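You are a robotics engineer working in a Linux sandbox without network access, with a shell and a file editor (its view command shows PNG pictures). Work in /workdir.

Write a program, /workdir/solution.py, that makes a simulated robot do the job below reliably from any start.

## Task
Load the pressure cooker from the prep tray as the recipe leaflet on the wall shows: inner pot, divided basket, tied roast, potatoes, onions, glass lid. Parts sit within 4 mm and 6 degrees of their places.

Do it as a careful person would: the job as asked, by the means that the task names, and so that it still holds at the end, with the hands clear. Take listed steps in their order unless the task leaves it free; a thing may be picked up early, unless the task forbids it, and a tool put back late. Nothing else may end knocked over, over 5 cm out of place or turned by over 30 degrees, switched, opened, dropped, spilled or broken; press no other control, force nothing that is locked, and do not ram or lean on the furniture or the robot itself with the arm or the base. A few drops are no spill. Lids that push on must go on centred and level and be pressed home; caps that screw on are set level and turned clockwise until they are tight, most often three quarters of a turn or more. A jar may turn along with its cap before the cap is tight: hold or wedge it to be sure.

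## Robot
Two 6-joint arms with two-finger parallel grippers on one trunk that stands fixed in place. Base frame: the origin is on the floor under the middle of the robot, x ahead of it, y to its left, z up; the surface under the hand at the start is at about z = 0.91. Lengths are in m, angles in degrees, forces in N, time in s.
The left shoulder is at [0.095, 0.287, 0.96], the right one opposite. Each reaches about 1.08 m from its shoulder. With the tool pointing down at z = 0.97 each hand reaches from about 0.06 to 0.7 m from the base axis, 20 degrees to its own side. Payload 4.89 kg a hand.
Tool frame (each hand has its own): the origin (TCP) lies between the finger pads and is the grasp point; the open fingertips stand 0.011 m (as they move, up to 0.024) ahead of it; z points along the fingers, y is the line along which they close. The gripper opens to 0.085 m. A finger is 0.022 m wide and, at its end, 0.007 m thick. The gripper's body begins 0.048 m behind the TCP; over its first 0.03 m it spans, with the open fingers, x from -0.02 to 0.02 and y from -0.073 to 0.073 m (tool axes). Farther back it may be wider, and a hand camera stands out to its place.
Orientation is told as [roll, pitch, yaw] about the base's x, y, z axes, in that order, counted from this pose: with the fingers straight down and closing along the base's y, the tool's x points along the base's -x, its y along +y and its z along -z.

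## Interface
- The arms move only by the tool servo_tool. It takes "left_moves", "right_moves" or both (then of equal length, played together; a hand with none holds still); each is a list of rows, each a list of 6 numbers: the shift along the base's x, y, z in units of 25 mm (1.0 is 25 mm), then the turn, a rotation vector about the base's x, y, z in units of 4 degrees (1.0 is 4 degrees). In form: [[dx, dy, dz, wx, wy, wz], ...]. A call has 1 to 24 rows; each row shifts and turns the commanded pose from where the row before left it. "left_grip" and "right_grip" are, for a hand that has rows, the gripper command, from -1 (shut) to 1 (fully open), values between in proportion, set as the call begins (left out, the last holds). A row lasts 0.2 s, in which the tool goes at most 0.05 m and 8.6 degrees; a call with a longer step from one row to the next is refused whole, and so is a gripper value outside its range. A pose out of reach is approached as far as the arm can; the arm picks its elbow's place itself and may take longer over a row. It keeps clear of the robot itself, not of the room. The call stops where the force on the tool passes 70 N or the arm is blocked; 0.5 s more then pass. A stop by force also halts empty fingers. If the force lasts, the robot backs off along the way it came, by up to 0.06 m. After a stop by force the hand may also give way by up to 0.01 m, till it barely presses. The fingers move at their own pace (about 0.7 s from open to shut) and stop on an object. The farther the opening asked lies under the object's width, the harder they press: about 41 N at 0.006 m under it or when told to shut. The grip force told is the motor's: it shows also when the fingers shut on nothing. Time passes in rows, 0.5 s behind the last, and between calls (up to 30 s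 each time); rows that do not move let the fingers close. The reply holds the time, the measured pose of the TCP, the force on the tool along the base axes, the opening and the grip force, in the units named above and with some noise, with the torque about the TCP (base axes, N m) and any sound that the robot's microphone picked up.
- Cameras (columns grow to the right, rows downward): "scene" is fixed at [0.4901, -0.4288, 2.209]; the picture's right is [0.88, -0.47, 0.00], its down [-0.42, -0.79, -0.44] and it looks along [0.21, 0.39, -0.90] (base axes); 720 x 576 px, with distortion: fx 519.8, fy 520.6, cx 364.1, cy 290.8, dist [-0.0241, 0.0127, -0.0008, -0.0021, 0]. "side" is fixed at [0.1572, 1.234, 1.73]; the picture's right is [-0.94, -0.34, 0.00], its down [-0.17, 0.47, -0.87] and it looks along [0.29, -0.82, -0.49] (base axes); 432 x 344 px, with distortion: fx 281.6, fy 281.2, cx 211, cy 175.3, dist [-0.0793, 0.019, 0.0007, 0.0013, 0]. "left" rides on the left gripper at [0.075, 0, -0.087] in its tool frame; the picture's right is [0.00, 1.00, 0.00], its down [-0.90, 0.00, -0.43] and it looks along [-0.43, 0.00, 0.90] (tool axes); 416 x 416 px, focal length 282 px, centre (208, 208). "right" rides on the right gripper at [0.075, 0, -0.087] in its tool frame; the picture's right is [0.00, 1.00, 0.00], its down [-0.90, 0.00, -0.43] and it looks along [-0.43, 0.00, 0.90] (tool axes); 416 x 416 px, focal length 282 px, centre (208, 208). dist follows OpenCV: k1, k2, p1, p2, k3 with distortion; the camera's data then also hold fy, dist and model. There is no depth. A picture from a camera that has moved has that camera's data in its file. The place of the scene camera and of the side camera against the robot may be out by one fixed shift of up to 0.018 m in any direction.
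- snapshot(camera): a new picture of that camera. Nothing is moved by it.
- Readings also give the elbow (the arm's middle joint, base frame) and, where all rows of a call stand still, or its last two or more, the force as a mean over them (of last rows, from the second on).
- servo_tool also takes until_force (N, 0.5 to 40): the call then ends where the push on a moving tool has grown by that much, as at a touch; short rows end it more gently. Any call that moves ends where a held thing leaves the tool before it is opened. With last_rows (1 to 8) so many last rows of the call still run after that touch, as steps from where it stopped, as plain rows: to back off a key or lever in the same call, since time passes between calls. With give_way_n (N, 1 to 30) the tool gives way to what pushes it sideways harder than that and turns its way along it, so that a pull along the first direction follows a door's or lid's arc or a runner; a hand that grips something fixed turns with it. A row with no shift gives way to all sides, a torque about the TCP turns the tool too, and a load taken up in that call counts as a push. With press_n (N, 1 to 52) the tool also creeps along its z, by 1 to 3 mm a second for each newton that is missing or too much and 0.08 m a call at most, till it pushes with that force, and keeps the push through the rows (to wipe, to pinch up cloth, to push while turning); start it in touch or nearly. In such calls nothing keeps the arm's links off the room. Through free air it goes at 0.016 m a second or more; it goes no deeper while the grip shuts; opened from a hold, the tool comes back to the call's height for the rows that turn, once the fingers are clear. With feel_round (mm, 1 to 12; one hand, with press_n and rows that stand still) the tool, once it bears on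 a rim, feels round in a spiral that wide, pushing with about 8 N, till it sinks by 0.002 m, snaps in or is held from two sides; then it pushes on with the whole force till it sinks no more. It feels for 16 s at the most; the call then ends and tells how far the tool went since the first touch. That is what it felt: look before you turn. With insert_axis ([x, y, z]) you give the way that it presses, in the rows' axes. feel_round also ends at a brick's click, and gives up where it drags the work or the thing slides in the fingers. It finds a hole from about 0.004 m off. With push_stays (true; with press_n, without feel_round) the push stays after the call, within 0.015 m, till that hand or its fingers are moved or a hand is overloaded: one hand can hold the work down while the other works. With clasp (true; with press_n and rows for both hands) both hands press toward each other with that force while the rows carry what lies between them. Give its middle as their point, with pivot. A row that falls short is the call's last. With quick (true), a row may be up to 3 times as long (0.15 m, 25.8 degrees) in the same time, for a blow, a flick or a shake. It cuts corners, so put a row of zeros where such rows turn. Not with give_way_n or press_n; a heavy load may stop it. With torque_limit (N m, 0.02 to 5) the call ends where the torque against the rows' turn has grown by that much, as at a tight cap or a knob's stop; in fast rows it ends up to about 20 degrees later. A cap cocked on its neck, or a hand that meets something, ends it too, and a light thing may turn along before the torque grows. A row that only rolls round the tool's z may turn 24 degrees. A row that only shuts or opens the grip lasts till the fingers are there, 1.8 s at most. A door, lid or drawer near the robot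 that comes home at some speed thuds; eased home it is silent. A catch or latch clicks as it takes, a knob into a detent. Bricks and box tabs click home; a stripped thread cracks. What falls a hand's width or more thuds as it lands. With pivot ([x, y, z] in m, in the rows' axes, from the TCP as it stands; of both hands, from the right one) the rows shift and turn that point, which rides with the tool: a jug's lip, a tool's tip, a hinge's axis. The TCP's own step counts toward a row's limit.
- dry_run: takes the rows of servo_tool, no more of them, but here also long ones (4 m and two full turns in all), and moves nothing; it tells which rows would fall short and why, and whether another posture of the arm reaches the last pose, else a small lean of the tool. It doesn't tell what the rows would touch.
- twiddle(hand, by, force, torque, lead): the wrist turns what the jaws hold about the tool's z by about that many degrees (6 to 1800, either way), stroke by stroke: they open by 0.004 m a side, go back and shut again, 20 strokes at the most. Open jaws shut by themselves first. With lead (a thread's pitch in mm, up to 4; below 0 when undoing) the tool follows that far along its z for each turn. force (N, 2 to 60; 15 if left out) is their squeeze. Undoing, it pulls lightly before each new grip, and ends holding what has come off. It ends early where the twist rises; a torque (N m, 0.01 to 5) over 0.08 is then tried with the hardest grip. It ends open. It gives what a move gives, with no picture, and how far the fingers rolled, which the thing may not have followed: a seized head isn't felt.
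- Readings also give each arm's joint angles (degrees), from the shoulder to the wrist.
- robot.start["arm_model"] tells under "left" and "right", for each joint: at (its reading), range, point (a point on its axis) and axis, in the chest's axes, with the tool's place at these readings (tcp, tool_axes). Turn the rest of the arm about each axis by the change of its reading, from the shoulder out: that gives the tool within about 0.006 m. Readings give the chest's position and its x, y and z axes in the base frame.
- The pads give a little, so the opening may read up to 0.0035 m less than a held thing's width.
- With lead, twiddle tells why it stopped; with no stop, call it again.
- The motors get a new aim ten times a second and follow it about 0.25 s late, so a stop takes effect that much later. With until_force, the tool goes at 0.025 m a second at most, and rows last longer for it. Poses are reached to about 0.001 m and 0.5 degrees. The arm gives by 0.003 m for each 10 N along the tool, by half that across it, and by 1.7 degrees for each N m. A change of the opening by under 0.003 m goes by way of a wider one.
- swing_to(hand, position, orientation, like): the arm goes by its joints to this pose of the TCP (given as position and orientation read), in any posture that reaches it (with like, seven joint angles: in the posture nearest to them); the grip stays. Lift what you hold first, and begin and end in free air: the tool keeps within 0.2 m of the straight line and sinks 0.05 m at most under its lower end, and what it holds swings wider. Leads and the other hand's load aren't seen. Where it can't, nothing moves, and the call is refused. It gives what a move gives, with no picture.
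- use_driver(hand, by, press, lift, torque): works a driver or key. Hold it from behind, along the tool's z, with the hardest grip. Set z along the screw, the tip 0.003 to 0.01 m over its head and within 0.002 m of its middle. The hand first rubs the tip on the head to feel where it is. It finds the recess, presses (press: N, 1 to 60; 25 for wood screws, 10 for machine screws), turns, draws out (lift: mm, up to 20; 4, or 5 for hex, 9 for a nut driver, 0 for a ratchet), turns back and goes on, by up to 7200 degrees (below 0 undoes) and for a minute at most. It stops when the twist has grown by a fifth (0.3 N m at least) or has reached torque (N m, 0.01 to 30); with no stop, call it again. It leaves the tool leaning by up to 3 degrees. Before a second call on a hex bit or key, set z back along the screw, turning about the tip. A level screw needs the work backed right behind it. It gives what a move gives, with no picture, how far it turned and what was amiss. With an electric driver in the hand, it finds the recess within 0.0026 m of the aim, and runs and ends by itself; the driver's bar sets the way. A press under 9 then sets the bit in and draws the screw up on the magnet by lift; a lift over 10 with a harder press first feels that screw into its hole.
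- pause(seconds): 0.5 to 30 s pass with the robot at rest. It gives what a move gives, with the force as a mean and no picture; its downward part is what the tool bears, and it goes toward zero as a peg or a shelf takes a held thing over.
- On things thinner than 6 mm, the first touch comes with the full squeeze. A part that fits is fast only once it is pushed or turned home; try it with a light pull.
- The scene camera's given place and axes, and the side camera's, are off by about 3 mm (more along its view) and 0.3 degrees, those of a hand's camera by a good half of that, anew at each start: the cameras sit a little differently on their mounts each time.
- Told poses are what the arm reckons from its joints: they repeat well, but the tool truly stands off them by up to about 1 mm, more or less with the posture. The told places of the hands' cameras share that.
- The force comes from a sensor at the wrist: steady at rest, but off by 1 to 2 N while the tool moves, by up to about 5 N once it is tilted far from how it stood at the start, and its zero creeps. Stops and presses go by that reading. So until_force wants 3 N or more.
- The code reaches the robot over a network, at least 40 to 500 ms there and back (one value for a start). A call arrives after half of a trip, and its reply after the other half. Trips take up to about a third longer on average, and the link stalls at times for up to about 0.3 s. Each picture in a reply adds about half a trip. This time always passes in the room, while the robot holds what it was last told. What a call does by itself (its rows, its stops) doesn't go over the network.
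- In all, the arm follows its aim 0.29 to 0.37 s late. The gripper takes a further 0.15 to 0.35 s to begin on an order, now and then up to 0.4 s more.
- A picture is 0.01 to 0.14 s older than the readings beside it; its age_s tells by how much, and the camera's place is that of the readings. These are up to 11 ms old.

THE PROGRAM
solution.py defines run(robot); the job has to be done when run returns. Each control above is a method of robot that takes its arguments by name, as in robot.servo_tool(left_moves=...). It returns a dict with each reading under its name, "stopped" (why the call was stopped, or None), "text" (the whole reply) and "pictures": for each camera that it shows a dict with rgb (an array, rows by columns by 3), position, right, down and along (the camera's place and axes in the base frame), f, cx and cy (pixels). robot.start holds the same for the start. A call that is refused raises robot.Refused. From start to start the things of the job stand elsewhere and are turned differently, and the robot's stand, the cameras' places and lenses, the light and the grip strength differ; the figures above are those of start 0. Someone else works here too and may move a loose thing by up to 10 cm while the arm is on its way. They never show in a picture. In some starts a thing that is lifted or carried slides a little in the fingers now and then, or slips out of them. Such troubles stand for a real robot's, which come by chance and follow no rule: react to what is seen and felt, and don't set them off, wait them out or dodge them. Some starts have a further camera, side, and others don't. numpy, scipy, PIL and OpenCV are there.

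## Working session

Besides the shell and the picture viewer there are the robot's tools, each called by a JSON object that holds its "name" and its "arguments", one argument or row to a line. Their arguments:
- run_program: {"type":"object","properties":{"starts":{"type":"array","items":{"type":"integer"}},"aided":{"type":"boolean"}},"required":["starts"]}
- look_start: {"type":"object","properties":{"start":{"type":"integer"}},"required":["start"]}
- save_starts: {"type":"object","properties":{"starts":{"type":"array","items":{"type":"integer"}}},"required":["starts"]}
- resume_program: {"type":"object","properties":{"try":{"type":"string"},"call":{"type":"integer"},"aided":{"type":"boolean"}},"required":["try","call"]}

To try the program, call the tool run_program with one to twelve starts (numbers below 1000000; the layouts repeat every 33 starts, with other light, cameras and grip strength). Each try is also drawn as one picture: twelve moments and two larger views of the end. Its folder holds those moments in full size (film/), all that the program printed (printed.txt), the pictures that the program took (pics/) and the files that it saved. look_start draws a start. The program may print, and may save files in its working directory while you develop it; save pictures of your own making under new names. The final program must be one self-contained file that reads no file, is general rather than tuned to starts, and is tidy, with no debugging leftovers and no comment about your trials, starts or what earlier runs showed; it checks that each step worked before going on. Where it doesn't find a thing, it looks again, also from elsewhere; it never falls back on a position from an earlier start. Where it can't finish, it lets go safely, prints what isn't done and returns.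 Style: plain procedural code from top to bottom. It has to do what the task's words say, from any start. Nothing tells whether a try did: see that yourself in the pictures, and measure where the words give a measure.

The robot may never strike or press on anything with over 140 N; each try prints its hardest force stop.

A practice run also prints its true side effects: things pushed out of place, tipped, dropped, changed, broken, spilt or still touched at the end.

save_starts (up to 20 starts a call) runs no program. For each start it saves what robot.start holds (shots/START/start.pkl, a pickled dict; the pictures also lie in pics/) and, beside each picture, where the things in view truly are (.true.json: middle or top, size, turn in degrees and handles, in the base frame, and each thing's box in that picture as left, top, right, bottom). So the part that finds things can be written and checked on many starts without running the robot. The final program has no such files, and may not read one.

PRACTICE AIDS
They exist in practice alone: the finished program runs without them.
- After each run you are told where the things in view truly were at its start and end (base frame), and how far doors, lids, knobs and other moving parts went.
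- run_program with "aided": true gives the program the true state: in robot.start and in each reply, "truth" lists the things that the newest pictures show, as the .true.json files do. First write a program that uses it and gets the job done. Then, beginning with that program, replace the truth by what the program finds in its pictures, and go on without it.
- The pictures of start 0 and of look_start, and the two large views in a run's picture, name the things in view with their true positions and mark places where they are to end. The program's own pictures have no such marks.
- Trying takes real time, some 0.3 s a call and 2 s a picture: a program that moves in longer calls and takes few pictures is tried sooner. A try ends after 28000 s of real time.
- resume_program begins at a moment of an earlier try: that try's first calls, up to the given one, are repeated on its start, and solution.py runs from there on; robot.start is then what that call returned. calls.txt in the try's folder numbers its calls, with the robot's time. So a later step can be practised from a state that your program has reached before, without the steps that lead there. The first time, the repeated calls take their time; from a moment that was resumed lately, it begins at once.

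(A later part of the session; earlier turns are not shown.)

```bash
cd /workdir; sed -n 1,620p dev/sol.py
```

```text
"""Load the pressure cooker: inner pot, basket, two dividers, roast, potatoes, onions, glass lid.

Things are found by fitting outline models to the edges in the hand cameras' pictures. A hand's turn is the
robot's roll, pitch and yaw: at zero the fingers point along -z, close along y and have the camera at -x.
"""
import itertools
from types import SimpleNamespace

import cv2
import numpy as np
from scipy.spatial.transform import Rotation

UP = np.array([0.0, 0.0, 1.0])
TCP = np.zeros(3)
CAMERA = np.array([-0.075, 0.0, 0.087])
SIGHT = np.array([0.4305, 0.0, -0.9026])
SHOULDERS = {'left': np.array([0.06, 0.42, 0.96]), 'right': np.array([0.06, -0.42, 0.96])}
PARKS = {'left': np.array([0.42, 0.5, 1.36]), 'right': np.array([0.15, -0.85, 1.3])}
REACH = 0.808
OPEN = 0.085
COUNTER = 0.91
CLEAR = 1.22  # at this height of the TCP an empty hand passes over the cooker
POT_RIM, BASKET_FOOT, DIVIDER_FOOT, LID_FOOT = 1.161, 1.0, 1.014, 1.1545  # heights once loaded
ROAST_AXIS, VEGETABLE_MIDDLE = 1.042, 1.035
FACET = 18  # the pot's wall and the lid's skirt have flats this many degrees apart


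class Mishap(Exception):
    """A step went wrong; another try may mend it."""


class Missing(Exception):
    """A thing is nowhere to be seen."""


# ---------------------------------------------------------------- geometry

def rpy(roll, pitch, yaw):
    return Rotation.from_euler('xyz', [roll, pitch, yaw], degrees=True)


def heading(yaw):
    return np.array([np.cos(np.radians(yaw)), np.sin(np.radians(yaw)), 0.0])


def at(place, height):
    return np.array([place[0], place[1], height])


def spot(place, yaw, along, across, height):
    return at(place + along * heading(yaw) + across * heading(yaw + 90), height)


def unit(vector):
    return vector / np.linalg.norm(vector)


def gap(one, other):
    """The level distance between two places."""
    return np.hypot(one[0] - other[0], one[1] - other[1])


def axis_yaw(yaw):
    """The yaw, within -90 to 90, of something that looks the same from both ends."""
    return (yaw + 90) % 180 - 90


def tip_length(width):
    """How far the fingertips stand ahead of the TCP at this opening."""
    return 0.024 - 0.0572 * (1 - np.cos(np.arcsin((width / 2 - 0.005) / 0.0572)))


# ---------------------------------------------------------------- pictures

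def project(view, points):
    local = (points - view.eye) @ view.axes.T
    return local[..., :2] / np.maximum(local[..., 2:], 1e-3) * view.f + view.centre


def sample(image, pixels):
    """Interpolated values of an image at an array of pixels; 0 outside of it."""
    flat = pixels.reshape(-1, 2).astype(np.float32)
    padded = np.resize(flat, (-(-len(flat) // 1024), 1024, 2))
    values = cv2.remap(image, padded, None, cv2.INTER_LINEAR).reshape(-1, *image.shape[2:])
    return values[:len(flat)].reshape(pixels.shape[:-1] + image.shape[2:])


def gripper_mask(view, width):
    """1 where a hand camera sees past its own gripper, else 0."""
    half, tip = width / 2, -tip_length(width)
    finger = [(0.011, half + y, tip + z) for y in (0, 0.0135) for z in (0, 0.04)]
    links = [(0.019, half + 0.002, tip + 0.043), (0.014, half + 0.014, tip + 0.03), (0.014, half + 0.033, tip + 0.047),
             (0.014, 0.066 + 0.24 * half, 0.06 + 0.55 * half), (0.019, 0.006, 0.08)]
    palm = [(0.015, y, z) for y in (-0.001, 0.033) for z in (0.046, 0.08)]
    free = np.ones(view.tones.shape[:2], np.float32)
    for part, side in itertools.product((finger, links, palm), (1, -1)):
        corners = view.tcp + view.turn.apply(np.vstack([np.array(part) * [x, side, 1] for x in (1, -1)]))
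        cv2.fillConvexPoly(free, cv2.convexHull(project(view, corners).astype(np.int32)), 0)
    return cv2.erode(free, np.ones((7, 7)), borderValue=0)


def make_view(picture, tcp, turn, width, mount, counter):
    """A picture, as log brightness, redness and yellowness, with its camera and the counter's tones in it."""
    red, green, blue = np.log(picture['rgb'].astype(np.float32) + 10).transpose(2, 0, 1)
    view = SimpleNamespace(tones=np.dstack([(red + green + blue) / 3, red - green, green - blue]), edges={},
                           eye=np.array(picture['position']) + turn.apply(mount), tcp=tcp, turn=turn,
                           axes=np.array([picture['right'], picture['down'], picture['along']]),
                           f=picture['f'], centre=np.array([picture['cx'], picture['cy']]), counter=counter)
    view.free = gripper_mask(view, width)
    return view


SIDED_CUES = {'dark': [1, 0, 0], 'light': [-1, 0, 0], 'red': [0, -1, 0], 'faint red': [0, -5, 0], 'pale': [0, 1, 0]}
PLAIN_CUES = {'any': [1, 1.5, 1.5], 'tint': [1, 6, 5]}


def edge_field(view, cue, blur):
    """Edges evened out for contrast: for a sided cue they point away from that side, else their angle is doubled."""
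    if (cue, blur) not in view.edges:
        tones = cv2.GaussianBlur(view.tones * np.float32({**SIDED_CUES, **PLAIN_CUES}[cue]), (0, 0), blur)
        dv, du = np.gradient(tones, axis=(0, 1))
        power = (du ** 2 + dv ** 2).sum(2)
        if cue in PLAIN_CUES:
            field = np.dstack([(du ** 2 - dv ** 2).sum(2), 2 * (du * dv).sum(2)]) / np.sqrt(power + 1e-9)[..., None]
        else:
            field = np.dstack([du.sum(2), dv.sum(2)])
        level = np.sqrt(cv2.GaussianBlur(power, (0, 0), 2 + 2 * blur)) + 0.03 / blur
        view.edges[cue, blur] = field / level[..., None]
    return view.edges[cue, blur]


def mount_error(views):
    """Where a camera sits against its told place, from the light strips on the sides of the open finger pads."""
    along, across = np.linspace(-0.004, 0.0235, 20), np.linspace(0.045, 0.0485, 12)
    strip = [(np.full(20, 0.044), along, (-1, 0)), (np.full(20, 0.0495), along, (1, 0)),
             (across, np.full(12, 0.0255), (0, 1))]
    best = np.zeros(3)
    for blur, step, span in ((2.0, 0.0008, 8), (0.8, 0.0002, 5)):
        shifts = best + step * np.array(list(itertools.product(range(-span, span + 1), repeat=3)))
        scores = np.zeros(len(shifts))
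        for view, (y, z, (ny, nz)), side in itertools.product(views, strip, (1, -1)):
            points = np.c_[np.full(len(y), -0.011), side * y, z]
            beside = points[0] + 0.001 * np.array([0, side * ny, nz])
            first, last, outer = project(view, view.tcp + view.turn.apply([points[0], points[-1], beside]))
            normal = unit((last - first)[::-1] * [1, -1])
            normal *= np.sign(normal @ (outer - first))
            pixels = project(view, view.tcp + (points - shifts[:, None]) @ view.turn.as_matrix().T)
            scores += (sample(edge_field(view, 'light', blur), pixels) @ normal).sum(1)
        best = shifts[scores.argmax()]
    return best


def counter_tones(views):
    """The usual tones of the front of the counter."""
    grid = np.array([[x, y, COUNTER] for x in np.arange(0.33, 0.62, 0.01) for y in np.arange(-0.6, 1.0, 0.01)])
    tones = [sample(view.tones, project(view, grid))[sample(view.free, project(view, grid)) > 0.99] for view in views]
    return np.median(np.vstack(tones), 0)


# ---------------------------------------------------------------- outline models

def outline(cue, length, width=None, corner=None, top=0.0, bottom=None, swell=0.0, across=None, count=72):
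    """A level circle (length is its radius) or rounded box (half sizes), swollen all round by swell.

    With across, the box lies crosswise at that distance along the thing's own x.
    """
    width = length if width is None else width
    corner = width if corner is None else corner
    angles = np.linspace(0, 2 * np.pi, 720, endpoint=False) + 1e-3
    normals = np.c_[np.cos(angles), np.sin(angles)]
    path = np.sign(normals) * [length - corner, width - corner] + corner * normals
    swollen = path + swell * normals
    steps = np.linalg.norm(np.roll(swollen, -1, axis=0) - swollen, axis=1)
    marks = (np.arange(count) + 0.5) / count * steps.sum()
    x, y, nx, ny = (np.interp(marks, np.cumsum(steps) - steps, values, period=steps.sum())
                    for values in (*path.T, *normals.T))
    if across is not None:
        x, y, nx, ny = across - y, x, -ny, nx
    return SimpleNamespace(cue=cue, points=np.c_[x, y, np.full(count, top)], normals=np.c_[nx, ny, np.zeros(count)],
                           depth=0.0 if bottom is None else top - bottom, swell=swell)


def basket_grips(cue):
    return [outline(cue, 0.0152, 0.0004, 0.0003, 0.127, 0.1115, 0.0037, across=x, count=36) for x in (0.09, -0.09)]


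def divider_tab(cue, place=TCP):
    part = outline(cue, 0.0175, 0.0015, 0.0003, 0.079, 0.055, 0.0024, count=48)
    part.points += place
    return part


def facing(part, *yaws):
    """Only the stretches of an outline that face one of these ways."""
    kept = np.any([part.normals @ heading(yaw) > 0.3 for yaw in yaws], 0)
    part.points, part.normals = part.points[kept], part.normals[kept]
    return part


def trace(part, view, places, turns):
    """Pixels and outward picture normals of an outline for many poses at once."""
    eyes = np.einsum('cji,cj->ci', turns, view.eye - places)
    rays = part.points - eyes[:, None]
    rays[..., 2] -= part.depth * ((rays * part.normals).sum(2) < 0)
    outward = np.cross(np.cross(part.normals, UP), rays)
    outward /= np.linalg.norm(outward, axis=2, keepdims=True)
    to_camera = (view.axes @ turns).transpose(0, 2, 1)
    local = (rays + part.swell * outward) @ to_camera
    normals = (outward @ to_camera)[..., :2]
    pixels = local[..., :2] / np.maximum(local[..., 2:], 1e-3) * view.f + view.centre
    return pixels, normals / np.linalg.norm(normals, axis=2, keepdims=True)


def match(model, views, places, turns, blur=0.8):
    """How well the model's outlines lie on edges, for many places and turns at once."""
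    places = np.atleast_2d(places)
    turns = np.broadcast_to(turns.as_matrix(), (len(places), 3, 3))
    total, seen = np.zeros(len(places)), np.zeros(len(places))
    for view, part in itertools.product(views, model):
        near = (np.abs(project(view, places) - view.centre) < 2 * view.centre).all(1)
        if not near.any():
            continue
        pixels, normals = trace(part, view, places[near], turns[near])
        if part.cue in PLAIN_CUES:
            normals = np.dstack([normals[..., 0] ** 2 - normals[..., 1] ** 2, 2 * normals[..., 0] * normals[..., 1]])
        free = sample(view.free, pixels)
        total[near] += (free * (sample(edge_field(view, part.cue, blur), pixels) * normals).sum(2)).sum(1)
        seen[near] += free.sum(1)
    return total / np.maximum(seen, 0.6 * sum(len(part.points) for part in model))


def refine(model, views, place, turn, twists, pivot=None, span=1):
    """Climb to the best match nearby along twists (rows of a shift and a turn about the pivot), first span wide."""
    pivot = place if pivot is None else pivot
    for blur, scale in ((2.0, 1), (1.3, 0.5), (0.8, 0.2), (0.8, 0.07)):
        for _ in range(8):
            counts = sorted(range(-span, span + 1), key=abs)
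            moves = scale * np.array(list(itertools.product(counts, repeat=len(twists)))) @ twists
            swings = Rotation.from_rotvec(moves[:, 3:], degrees=True)
            places = pivot + swings.apply(place - pivot) + moves[:, :3]
            scores = match(model, views, places, swings * turn, blur)
            best, span = int(scores.argmax()), 1
            place, turn, pivot = places[best], swings[best] * turn, pivot + moves[best, :3]
            if best == 0:
                break
    return SimpleNamespace(place=place, turn=turn, yaw=turn.as_euler('xyz', degrees=True)[2], score=scores[best])


SHIFTS = np.array([[0.002, 0, 0, 0, 0, 0], [0, 0.002, 0, 0, 0, 0]])
SPIN = np.array([[0, 0, 0, 0, 0, 2.0]])
SHIFTS_AND_SPIN = np.vstack([SHIFTS, SPIN])


def line(yaw):
    """The twists of a fit that may only shift along yaw."""
    return np.array([np.r_[0.002 * heading(yaw), 0, 0, 0]])


# model: outlines about the thing's origin; rest: the origin's height on the counter; good: the least score of a fit;
# twists: how a fit may vary; blur: of the first search, in pixels; skin: a height over the origin and the range of
# tones there against the counter's; area: where it is sought, as a middle and half sizes from the cooker; look: the
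# height over the origin, distance, elevation and azimuth of a close look; hover: the height of the last look and the
# share of its score that the fit must keep there; opening: of the fingers as they come; widths: as they hold it.
COOKER = SimpleNamespace(
    name='cooker', model=[outline('dark', 0.1151, top=-0.0013, count=120)],
    rest=1.152, good=0.7, twists=SHIFTS, blur=3.0, skin=None, area=((0.8, 0.25), (0.2, 0.4)), look=(0.0, 0.28, 70, 0))
HANDLES = [facing(outline('dark', 0.0492, 0.0195, top=-0.0126, bottom=-0.024, across=x, count=96), yaw)
           for x, yaw in ((0.1454, 0), (-0.1454, 180))]
POT = SimpleNamespace(
    name='inner pot', model=[outline('any', 0.1205), outline('any', 0.1081, top=-0.004, count=96)],
    rest=1.075, good=0.55, twists=SHIFTS, blur=3.0, skin=None, area=((-0.28, 0.36), (0.18, 0.25)),
    look=(0.0, 0.3, 80, 0), hover=(0.11, 0.17), opening=0.04, widths=(0.007, 0.016))
HELD_POT = [outline('any', 0.1205, count=360), outline('any', 0.1081, top=-0.004, count=360),
            outline('light', 0.08, top=-0.163, count=96), outline('light', 0.1, top=-0.163, count=96)]
BASKET = SimpleNamespace(
    name='basket', model=[outline('any', 0.097, top=0.069, count=96)] + basket_grips('red'),
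    rest=0.913, good=0.5, twists=SHIFTS_AND_SPIN, blur=3.0, skin=None, area=((-0.31, 0.05), (0.18, 0.25)),
    look=(0.066, 0.27, 80, 0), hover=(0.07, 0.3), opening=0.035, widths=(0.005, 0.011))
LOADED_BASKET = BASKET.model[:1] + basket_grips('tint')
COVERED_BASKET = basket_grips('faint red') + [divider_tab('faint red', [0, y, 0.014]) for y in (0.035, -0.035)]
DIVIDER = SimpleNamespace(
    name='divider', model=[divider_tab('red')], rest=0.914, good=0.8, twists=SHIFTS_AND_SPIN, blur=2.0,
    skin=(0.07, (-2.0, 0.4, -0.3), (0.6, 1.6, 0.16)), area=((-0.3, -0.18), (0.18, 0.2)), look=(0.066, 0.2, 75, 0),
    hover=(0.066, 0.6), opening=0.03, widths=(0.005, 0.011))
ROAST = SimpleNamespace(
    name='roast', model=[outline(cue, 0.0505, 0.0115, 0.004, 0.0075, -0.0075, 0.0163) for cue in ('red', 'any')]
    + [outline('pale', 0.011, 0.0014, 0.0003, top=0.028, across=0.024 * k, count=16) for k in range(-2, 3)],
    rest=0.942, good=0.48, twists=SHIFTS_AND_SPIN, blur=3.0, skin=(0.0, (-2.0, 0.15, -0.35), (0.6, 1.2, 0.15)),
    area=((-0.31, -0.27), (0.18, 0.2)), look=(0.0, 0.22, 75, 0), hover=(0.07, 0.6), opening=OPEN,
    widths=(0.048, 0.064))
ROAST_BACK = np.array([[[x, 0.0265 * np.sin(angle), 0.0255 * np.cos(angle)] for angle in np.radians(range(-45, 46, 2))]
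                       for x in np.arange(-0.052, -0.005, 0.001)])
LOADED_ROAST = [facing(outline('tint', 0.0505, 0.0115, 0.004, 0.0075, -0.0075, 0.0163, count=200), 0, 180)]
POTATO = SimpleNamespace(
    name='potato', model=[outline('red', 0.0001, top=-0.001, swell=0.0226, count=48)],
    rest=0.934, good=0.7, twists=SHIFTS, blur=2.0, skin=(0.0, (-1.2, 0.26, -0.25), (0.6, 0.7, 0.13)),
    area=((-0.31, -0.42), (0.21, 0.32)), look=(0.0, 0.22, 70, 0), hover=(0.06, 0.6), opening=0.062,
    widths=(0.038, 0.05))
ONION = SimpleNamespace(
    name='onion', model=[outline('tint', 0.0003, top=-0.0025, swell=0.0225, count=48)],
    rest=0.935, good=0.65, twists=SHIFTS, blur=2.0, skin=(0.0, (-0.6, -0.2, -0.13), (1.2, 0.08, 0.16)),
    area=POTATO.area, look=POTATO.look, hover=POTATO.hover, opening=POTATO.opening, widths=POTATO.widths)
LOADED_VEGETABLE = [outline('tint', 0.0001, top=-0.0015, swell=0.0226, count=48)]
LID = SimpleNamespace(
    name='lid', model=[outline('any', 0.1205, top=0.0104, count=96),
                       outline('dark', 0.0166, top=0.0426, bottom=0.024, swell=0.006, count=48)],
    rest=0.91, good=0.55, twists=SHIFTS, blur=3.0, skin=(0.045, (-4.0, -0.4, -0.6), (-0.6, 0.2, 0.2)),
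    area=((-0.08, 0.3), (0.25, 0.18)), look=(0.02, 0.33, 55, 25), hover=(0.07, 0.36), opening=0.065,
    widths=(0.035, 0.05))
VENT = [outline('dark', 0.0022, top=0.018, count=24)]


def has_skin(thing, view, places):
    """Which of these places have the thing's colour."""
    height, low, high = thing.skin
    pixels = project(view, places + height * UP)
    tones = sample(cv2.blur(view.tones, (3, 3) if thing is DIVIDER else (9, 9)), pixels) - view.counter
    return (sample(view.free, pixels) > 0.5) & (tones > low).all(1) & (tones < high).all(1)


def search(thing, views, middle, half_sizes):
    """Fits, best first, of what looks like the thing in a level rectangle."""
    step = 0.003 * thing.blur * (views[0].eye[2] - middle[2]) + 0.0005
    xs, ys = (np.arange(-half, half, step) for half in half_sizes)
    grid = middle + [[x, y, 0] for x in xs for y in ys]
    if thing.skin:
        grid = grid[np.any([has_skin(thing, view, grid) for view in views], 0)]
    if not len(grid):
        return []
    turned = len(thing.twists) > 2
    rough, yaws = thing.model[:1] if turned else thing.model, range(-90, 90, 15) if turned and thing.skin else [0]
    scores = np.max([match(rough, views, grid, rpy(0, 0, yaw), thing.blur) for yaw in yaws], 0)
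    trials = np.array(list(itertools.product(range(-2, 3), range(-2, 3), range(-90, 90, 3))) if turned else [TCP])
    shifts, turns = step * trials * [1, 1, 0], Rotation.from_rotvec(trials * UP, degrees=True)
    fits = []
    while len(fits) < 8 and scores.max() > 0.1:
        place = grid[scores.argmax()]
        scores[np.linalg.norm(grid - place, axis=1) < 0.02] = 0
        best = int(match(thing.model, views, place + shifts, turns, 2.0).argmax())
        fits.append(refine(thing.model, views, place + shifts[best], turns[best], thing.twists, span=2))
    return distinct(fits)


def distinct(fits):
    """The fits, best first, without those that repeat a better one."""
    fits = sorted(fits, key=lambda fit: -fit.score)
    return [fit for n, fit in enumerate(fits) if all(gap(fit.place, other.place) > 0.03 for other in fits[:n])]


# ---------------------------------------------------------------- moving

def pose(job, hand):
    return np.array(job.now[hand + '_position']), rpy(*job.now[hand + '_orientation'])


def height_of(job):
    """The height of the working hand's TCP."""
    return job.now[job.hand + '_position'][2]


def stretch(hand, tcp, turn):
    """How far the upper arm and the forearm must span for this pose."""
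    fingers, side = turn.apply(-UP), np.sign(SHOULDERS[hand][1])
    wrist = tcp - 0.242 * fingers - SHOULDERS[hand]
    swing = np.arctan2(wrist[1], wrist[0]) + side * np.arcsin(min(1, 0.134 / np.hypot(wrist[0], wrist[1])))
    normal = heading(np.degrees(swing) + 90)
    return np.linalg.norm(wrist + side * 0.134 * normal - 0.1 * unit(np.cross(fingers, normal)))


def within_reach(hand, point, turn, offset):
    """The pose that brings the hand's offset to point, leaning outward no more than the arm needs."""
    axis = unit(np.cross(point - SHOULDERS[hand], UP))
    for lean in np.arange(0, 45, 0.25):
        leaned = Rotation.from_rotvec(lean * axis, degrees=True) * turn
        if stretch(hand, point - leaned.apply(offset), leaned) <= REACH:
            break
    return point - leaned.apply(offset), leaned


def least_pitch(point, yaw, offset=TCP):
    """The pitch nearest to upright at which the left hand brings its offset to point."""
    turns = {pitch: rpy(0, pitch, yaw) for pitch in range(0, -40, -1)}
    return next((pitch for pitch, turn in turns.items()
                 if stretch('left', point - turn.apply(offset), turn) < REACH - 0.002), -40)


def rows_between(poses):
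    return np.array([np.r_[(b[0] - a[0]) / 0.025, (b[1] * a[1].inv()).as_rotvec(degrees=True) / 4]
                     for a, b in zip(poses, poses[1:])])


def servo(job, hand, rows, **options):
    """Play rows; tell whether the touch that was asked for ended them."""
    job.now = job.robot.servo_tool(**{hand + '_moves': np.array(rows, float).tolist()}, **options)
    stopped = job.now['stopped'] or ''
    touched = 'as much as was asked' in stopped
    freed = 'left the tool' in stopped and (job.hold is None or hand + '_grip' in options)
    if stopped and not touched and not freed:
        raise Mishap(stopped)
    return touched


def move(job, hand, point, turn=None, offset=TCP, step=0.04, guard=None):
    """Bring a point of the hand straight to point, step a row; tell how far short a touch of guard N stopped it."""
    turn = job.turns[hand] = job.turns[hand] if turn is None else turn
    start = pose(job, hand)
    origin, angles = start[0] + start[1].apply(offset), start[1].as_euler('xyz', degrees=True)
    swing = turn.as_euler('xyz', degrees=True) - angles
    count, excess = 1, 1
    while True:
        count = int(np.ceil(count * excess))
        shares = np.arange(1, count + 1) / count
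        if guard is None:
            shares -= 0.1 * np.sin(2 * np.pi * shares)
        poses = [start] + [within_reach(hand, origin + share * (point - origin), rpy(*angles + share * swing), offset)
                           for share in shares]
        rows = rows_between(poses + poses[-1:])
        excess = (np.linalg.norm(rows.reshape(-1, 2, 3), axis=2) * [0.025 / step, 0.5]).max()
        if excess <= 1.02 or count > 150:
            break
    options = {} if guard is None else {'until_force': guard}
    touched = any(servo(job, hand, rows[first:first + 24], **options) for first in range(0, len(rows), 24))
    short = np.linalg.norm(pose(job, hand)[0] - poses[-1][0])
    if short > 0.01 and not touched:
        raise Mishap('the arm does not reach there')
    return short if touched else 0.0


def shift(job, hand, by, step=0.015):
    move(job, hand, pose(job, hand)[0] + by, step=step)


def travel(job, hand, point, turn, offset=TCP, height=CLEAR, step=0.04):
    """Go to a pose; unless it is near, by way of a height at which the hand clears everything."""
    here, there = pose(job, hand)[0], point - turn.apply(offset)
    if gap(here, there) > 0.13:
        if here[2] < height - 0.005:
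            move(job, hand, at(here, height), step=step)
        if there[2] < height - 0.005:
            move(job, hand, at(there, height), turn, step=step)
    move(job, hand, point, turn, offset, step)


def lower(job, hand, point, turn=None, offset=TCP, step=0.004, guard=6):
    """Feel the way to point, going on after a mere brush; tell how far short of it the hand stays."""
    short = move(job, hand, point, turn, offset, step, guard)
    for _ in range(3):
        if short < 0.002:
            break
        short, before = move(job, hand, point, turn, offset, step, guard), short
        if before - short < 0.001:
            break
    return short


def set_grip(job, hand, width):
    if abs(job.now[hand + '_gripper_width'] - width) > 0.001 or job.now[hand + '_grip_force'] > 5:
        servo(job, hand, [np.zeros(6)], **{hand + '_grip': min(1.0, width / 0.0425 - 1)})


def park(job, hand):
    travel(job, hand, PARKS[hand], rpy(0, 0, 0))


# ---------------------------------------------------------------- finding

def photo(job, hand):
    picture = job.robot.snapshot(camera=hand)['pictures'][hand]
    return make_view(picture, *pose(job, hand), job.now[hand + '_gripper_width'], job.mounts[hand], job.counter[hand])


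def survey(job):
    """Look along the counter with both hands, each time from elsewhere; calibrate their cameras and note leads."""
    ahead, aside = ((0.43, 0.0), (0.38, 0.08), (0.48, -0.08))[job.surveys % 3]
    job.surveys += 1
    overview = []
    park(job, 'right')
    for hand, stops in (('left', (0.72, 0.44, 0.16)), ('right', (-0.15, -0.45))):
        views, job.mounts[hand] = [], np.zeros(3)
        for y in stops:
            travel(job, hand, np.array([ahead, y + aside, 1.4]), rpy(0, 0, 0))
            set_grip(job, hand, OPEN)
            views.append(photo(job, hand))
        park(job, hand)
        job.mounts[hand], job.counter[hand] = mount_error(views), counter_tones(views)
        for view in views:
            view.eye, view.counter = view.eye + view.turn.apply(job.mounts[hand]), job.counter[hand]
        overview += views
    cooker = job.cooker
    if cooker is None:
        job.leads[COOKER.name] = sightings(COOKER, overview, np.zeros(3))
        if not job.leads[COOKER.name]:
            return
        cooker = job.leads[COOKER.name][0]
    for thing in (POT, BASKET, DIVIDER, ROAST, POTATO, ONION, LID):
        job.leads[thing.name] = sightings(thing, overview, cooker)


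def sightings(thing, views, origin):
    """The places, most likely first, at which distant views show such a thing."""
    middle, half_sizes = thing.area
    fits = search(thing, views, at(origin[:2] + middle, thing.rest), half_sizes)
    return [fit.place for fit in fits if fit.score > 0.8 * thing.good]


def look_at(job, hand, point, distance, elevation, azimuth):
    travel(job, hand, point, rpy(0, elevation - 64.5, azimuth), CAMERA + distance * SIGHT)
    set_grip(job, hand, OPEN)
    return photo(job, hand)


def look_closely(job, hand, thing, guess, aside):
    """The fit of the thing nearest to guess, from a picture centred on it; None if there is none."""
    height, distance, elevation, azimuth = thing.look
    for _ in range(3):
        view = look_at(job, hand, at(guess, thing.rest + height), distance, elevation, azimuth + aside)
        fits = [fit for fit in search(thing, [view], at(guess, thing.rest), (0.13, 0.13)) if fit.score > thing.good]
        if not fits:
            return None
        fit = min(fits, key=lambda fit: gap(fit.place, guess))
        fit.view = view
        if gap(fit.place, guess) < 0.03:
            return fit
        guess = fit.place
    return None


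def take_turn(job, thing, place):
    """The left hand does the loading; the right one fetches vegetables that lie too far off for it."""
    far_off = gap(place, SHOULDERS['left']) > 0.81 or place[1] < -0.22
    hand = 'right' if thing in (POTATO, ONION) and far_off else 'left'
    if hand != job.hand:
        park(job, job.hand)
        job.hand = hand
    return hand


def find(job, thing):
    """Bring a hand over such a thing and give its fit; when the leads run out, survey the counter again."""
    for aside in (0, 25, -25):
        if aside:
            survey(job)
        leads = job.leads.get(thing.name, [])
        while leads:
            fit = look_closely(job, take_turn(job, thing, leads[0]), thing, leads[0], aside)
            if fit is None:
                leads.pop(0)
                continue
            leads[0] = fit.place
            if job.hand == take_turn(job, thing, fit.place):
                return fit
    raise Missing(f'no {thing.name} is to be seen')


def look_at_cooker(job):
    take_turn(job, COOKER, job.cooker)
    return look_at(job, 'left', job.cooker, *COOKER.look[1:3], job.glance)


def peek(job, across=0.0):
    """A picture of the inside of the pot, from just over its rim."""
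    take_turn(job, COOKER, job.cooker)
    place = spot(job.cooker, job.yaw, -0.01, across, CLEAR)
    travel(job, 'left', place, rpy(0, 0, job.yaw + job.glance))
    set_grip(job, 'left', OPEN)
    lower(job, 'left', at(place, 1.17), step=0.01, guard=8)
    view = photo(job, 'left')
    move(job, 'left', place, step=0.015)
    return view


# ---------------------------------------------------------------- holding

def grasp(job, thing, fit, point, turn, depth):
    """Take hold with the hand's point depth ahead of the TCP at point, after a last look from just above.

    Gives the hold: the hand's pose, and the thing's origin and turn in the hand's axes.
    """
    hand, offset = job.hand, -depth * UP
    travel(job, hand, point + turn.apply(thing.hover[0] * UP), turn, offset)
    set_grip(job, hand, thing.opening)
    view = photo(job, hand)
    latest = refine(thing.model, [fit.view, view], fit.place, fit.turn, thing.twists)
    if match(thing.model, [view], latest.place, latest.turn)[0] < thing.hover[1] * fit.score:
        raise Mishap(f'the {thing.name} is no longer where it was seen')
    change = latest.turn * fit.turn.inv()
    point, turn = latest.place + change.apply(point - fit.place), change * turn
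    move(job, hand, point + turn.apply((thing.hover[0] - 0.02) * UP), turn, offset, step=0.015)
    if move(job, hand, point, turn, offset, step=0.005, guard=8) > 0.003:
        raise Mishap(f'the fingers met something on their way to the {thing.name}')
    tcp, turn = within_reach(hand, point, turn, offset)
    job.hold = SimpleNamespace(thing=thing, tcp=tcp, turn=turn, offset=turn.inv().apply(latest.place - tcp),
                               twist=turn.inv() * latest.turn)
    squeeze(job, thing)
    job.hold.width = job.now[hand + '_gripper_width']
    check_hold(job)
    return job.hold


def squeeze(job, thing):
    """Shut the fingers: on the roast only until they hold it, since it is soft."""
    for width in np.arange(0.052, 0.0485, -0.0008) if thing is ROAST else [0.0]:
        servo(job, job.hand, np.zeros((2, 6)), **{job.hand + '_grip': width / 0.0425 - 1})
        if job.now[job.hand + '_grip_force'] > 17:
            break


def holding(job):
    return job.now[job.hand + '_gripper_width'] > 0.003 and job.now[job.hand + '_grip_force'] > 8


def check_hold(job):
    thing, width = job.hold.thing, job.now[job.hand + '_gripper_width']
    if not holding(job) or not thing.widths[0] < width < thing.widths[1]:
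        raise Mishap(f'the {thing.name} is not held as it should be')
    if thing is POT and width > job.hold.width + 0.0015:
        raise Mishap('the pot has slid in the fingers as far as its lip')
    if thing is BASKET and width > job.hold.width + 0.0008:
        raise Mishap('the basket sags in the fingers')
```

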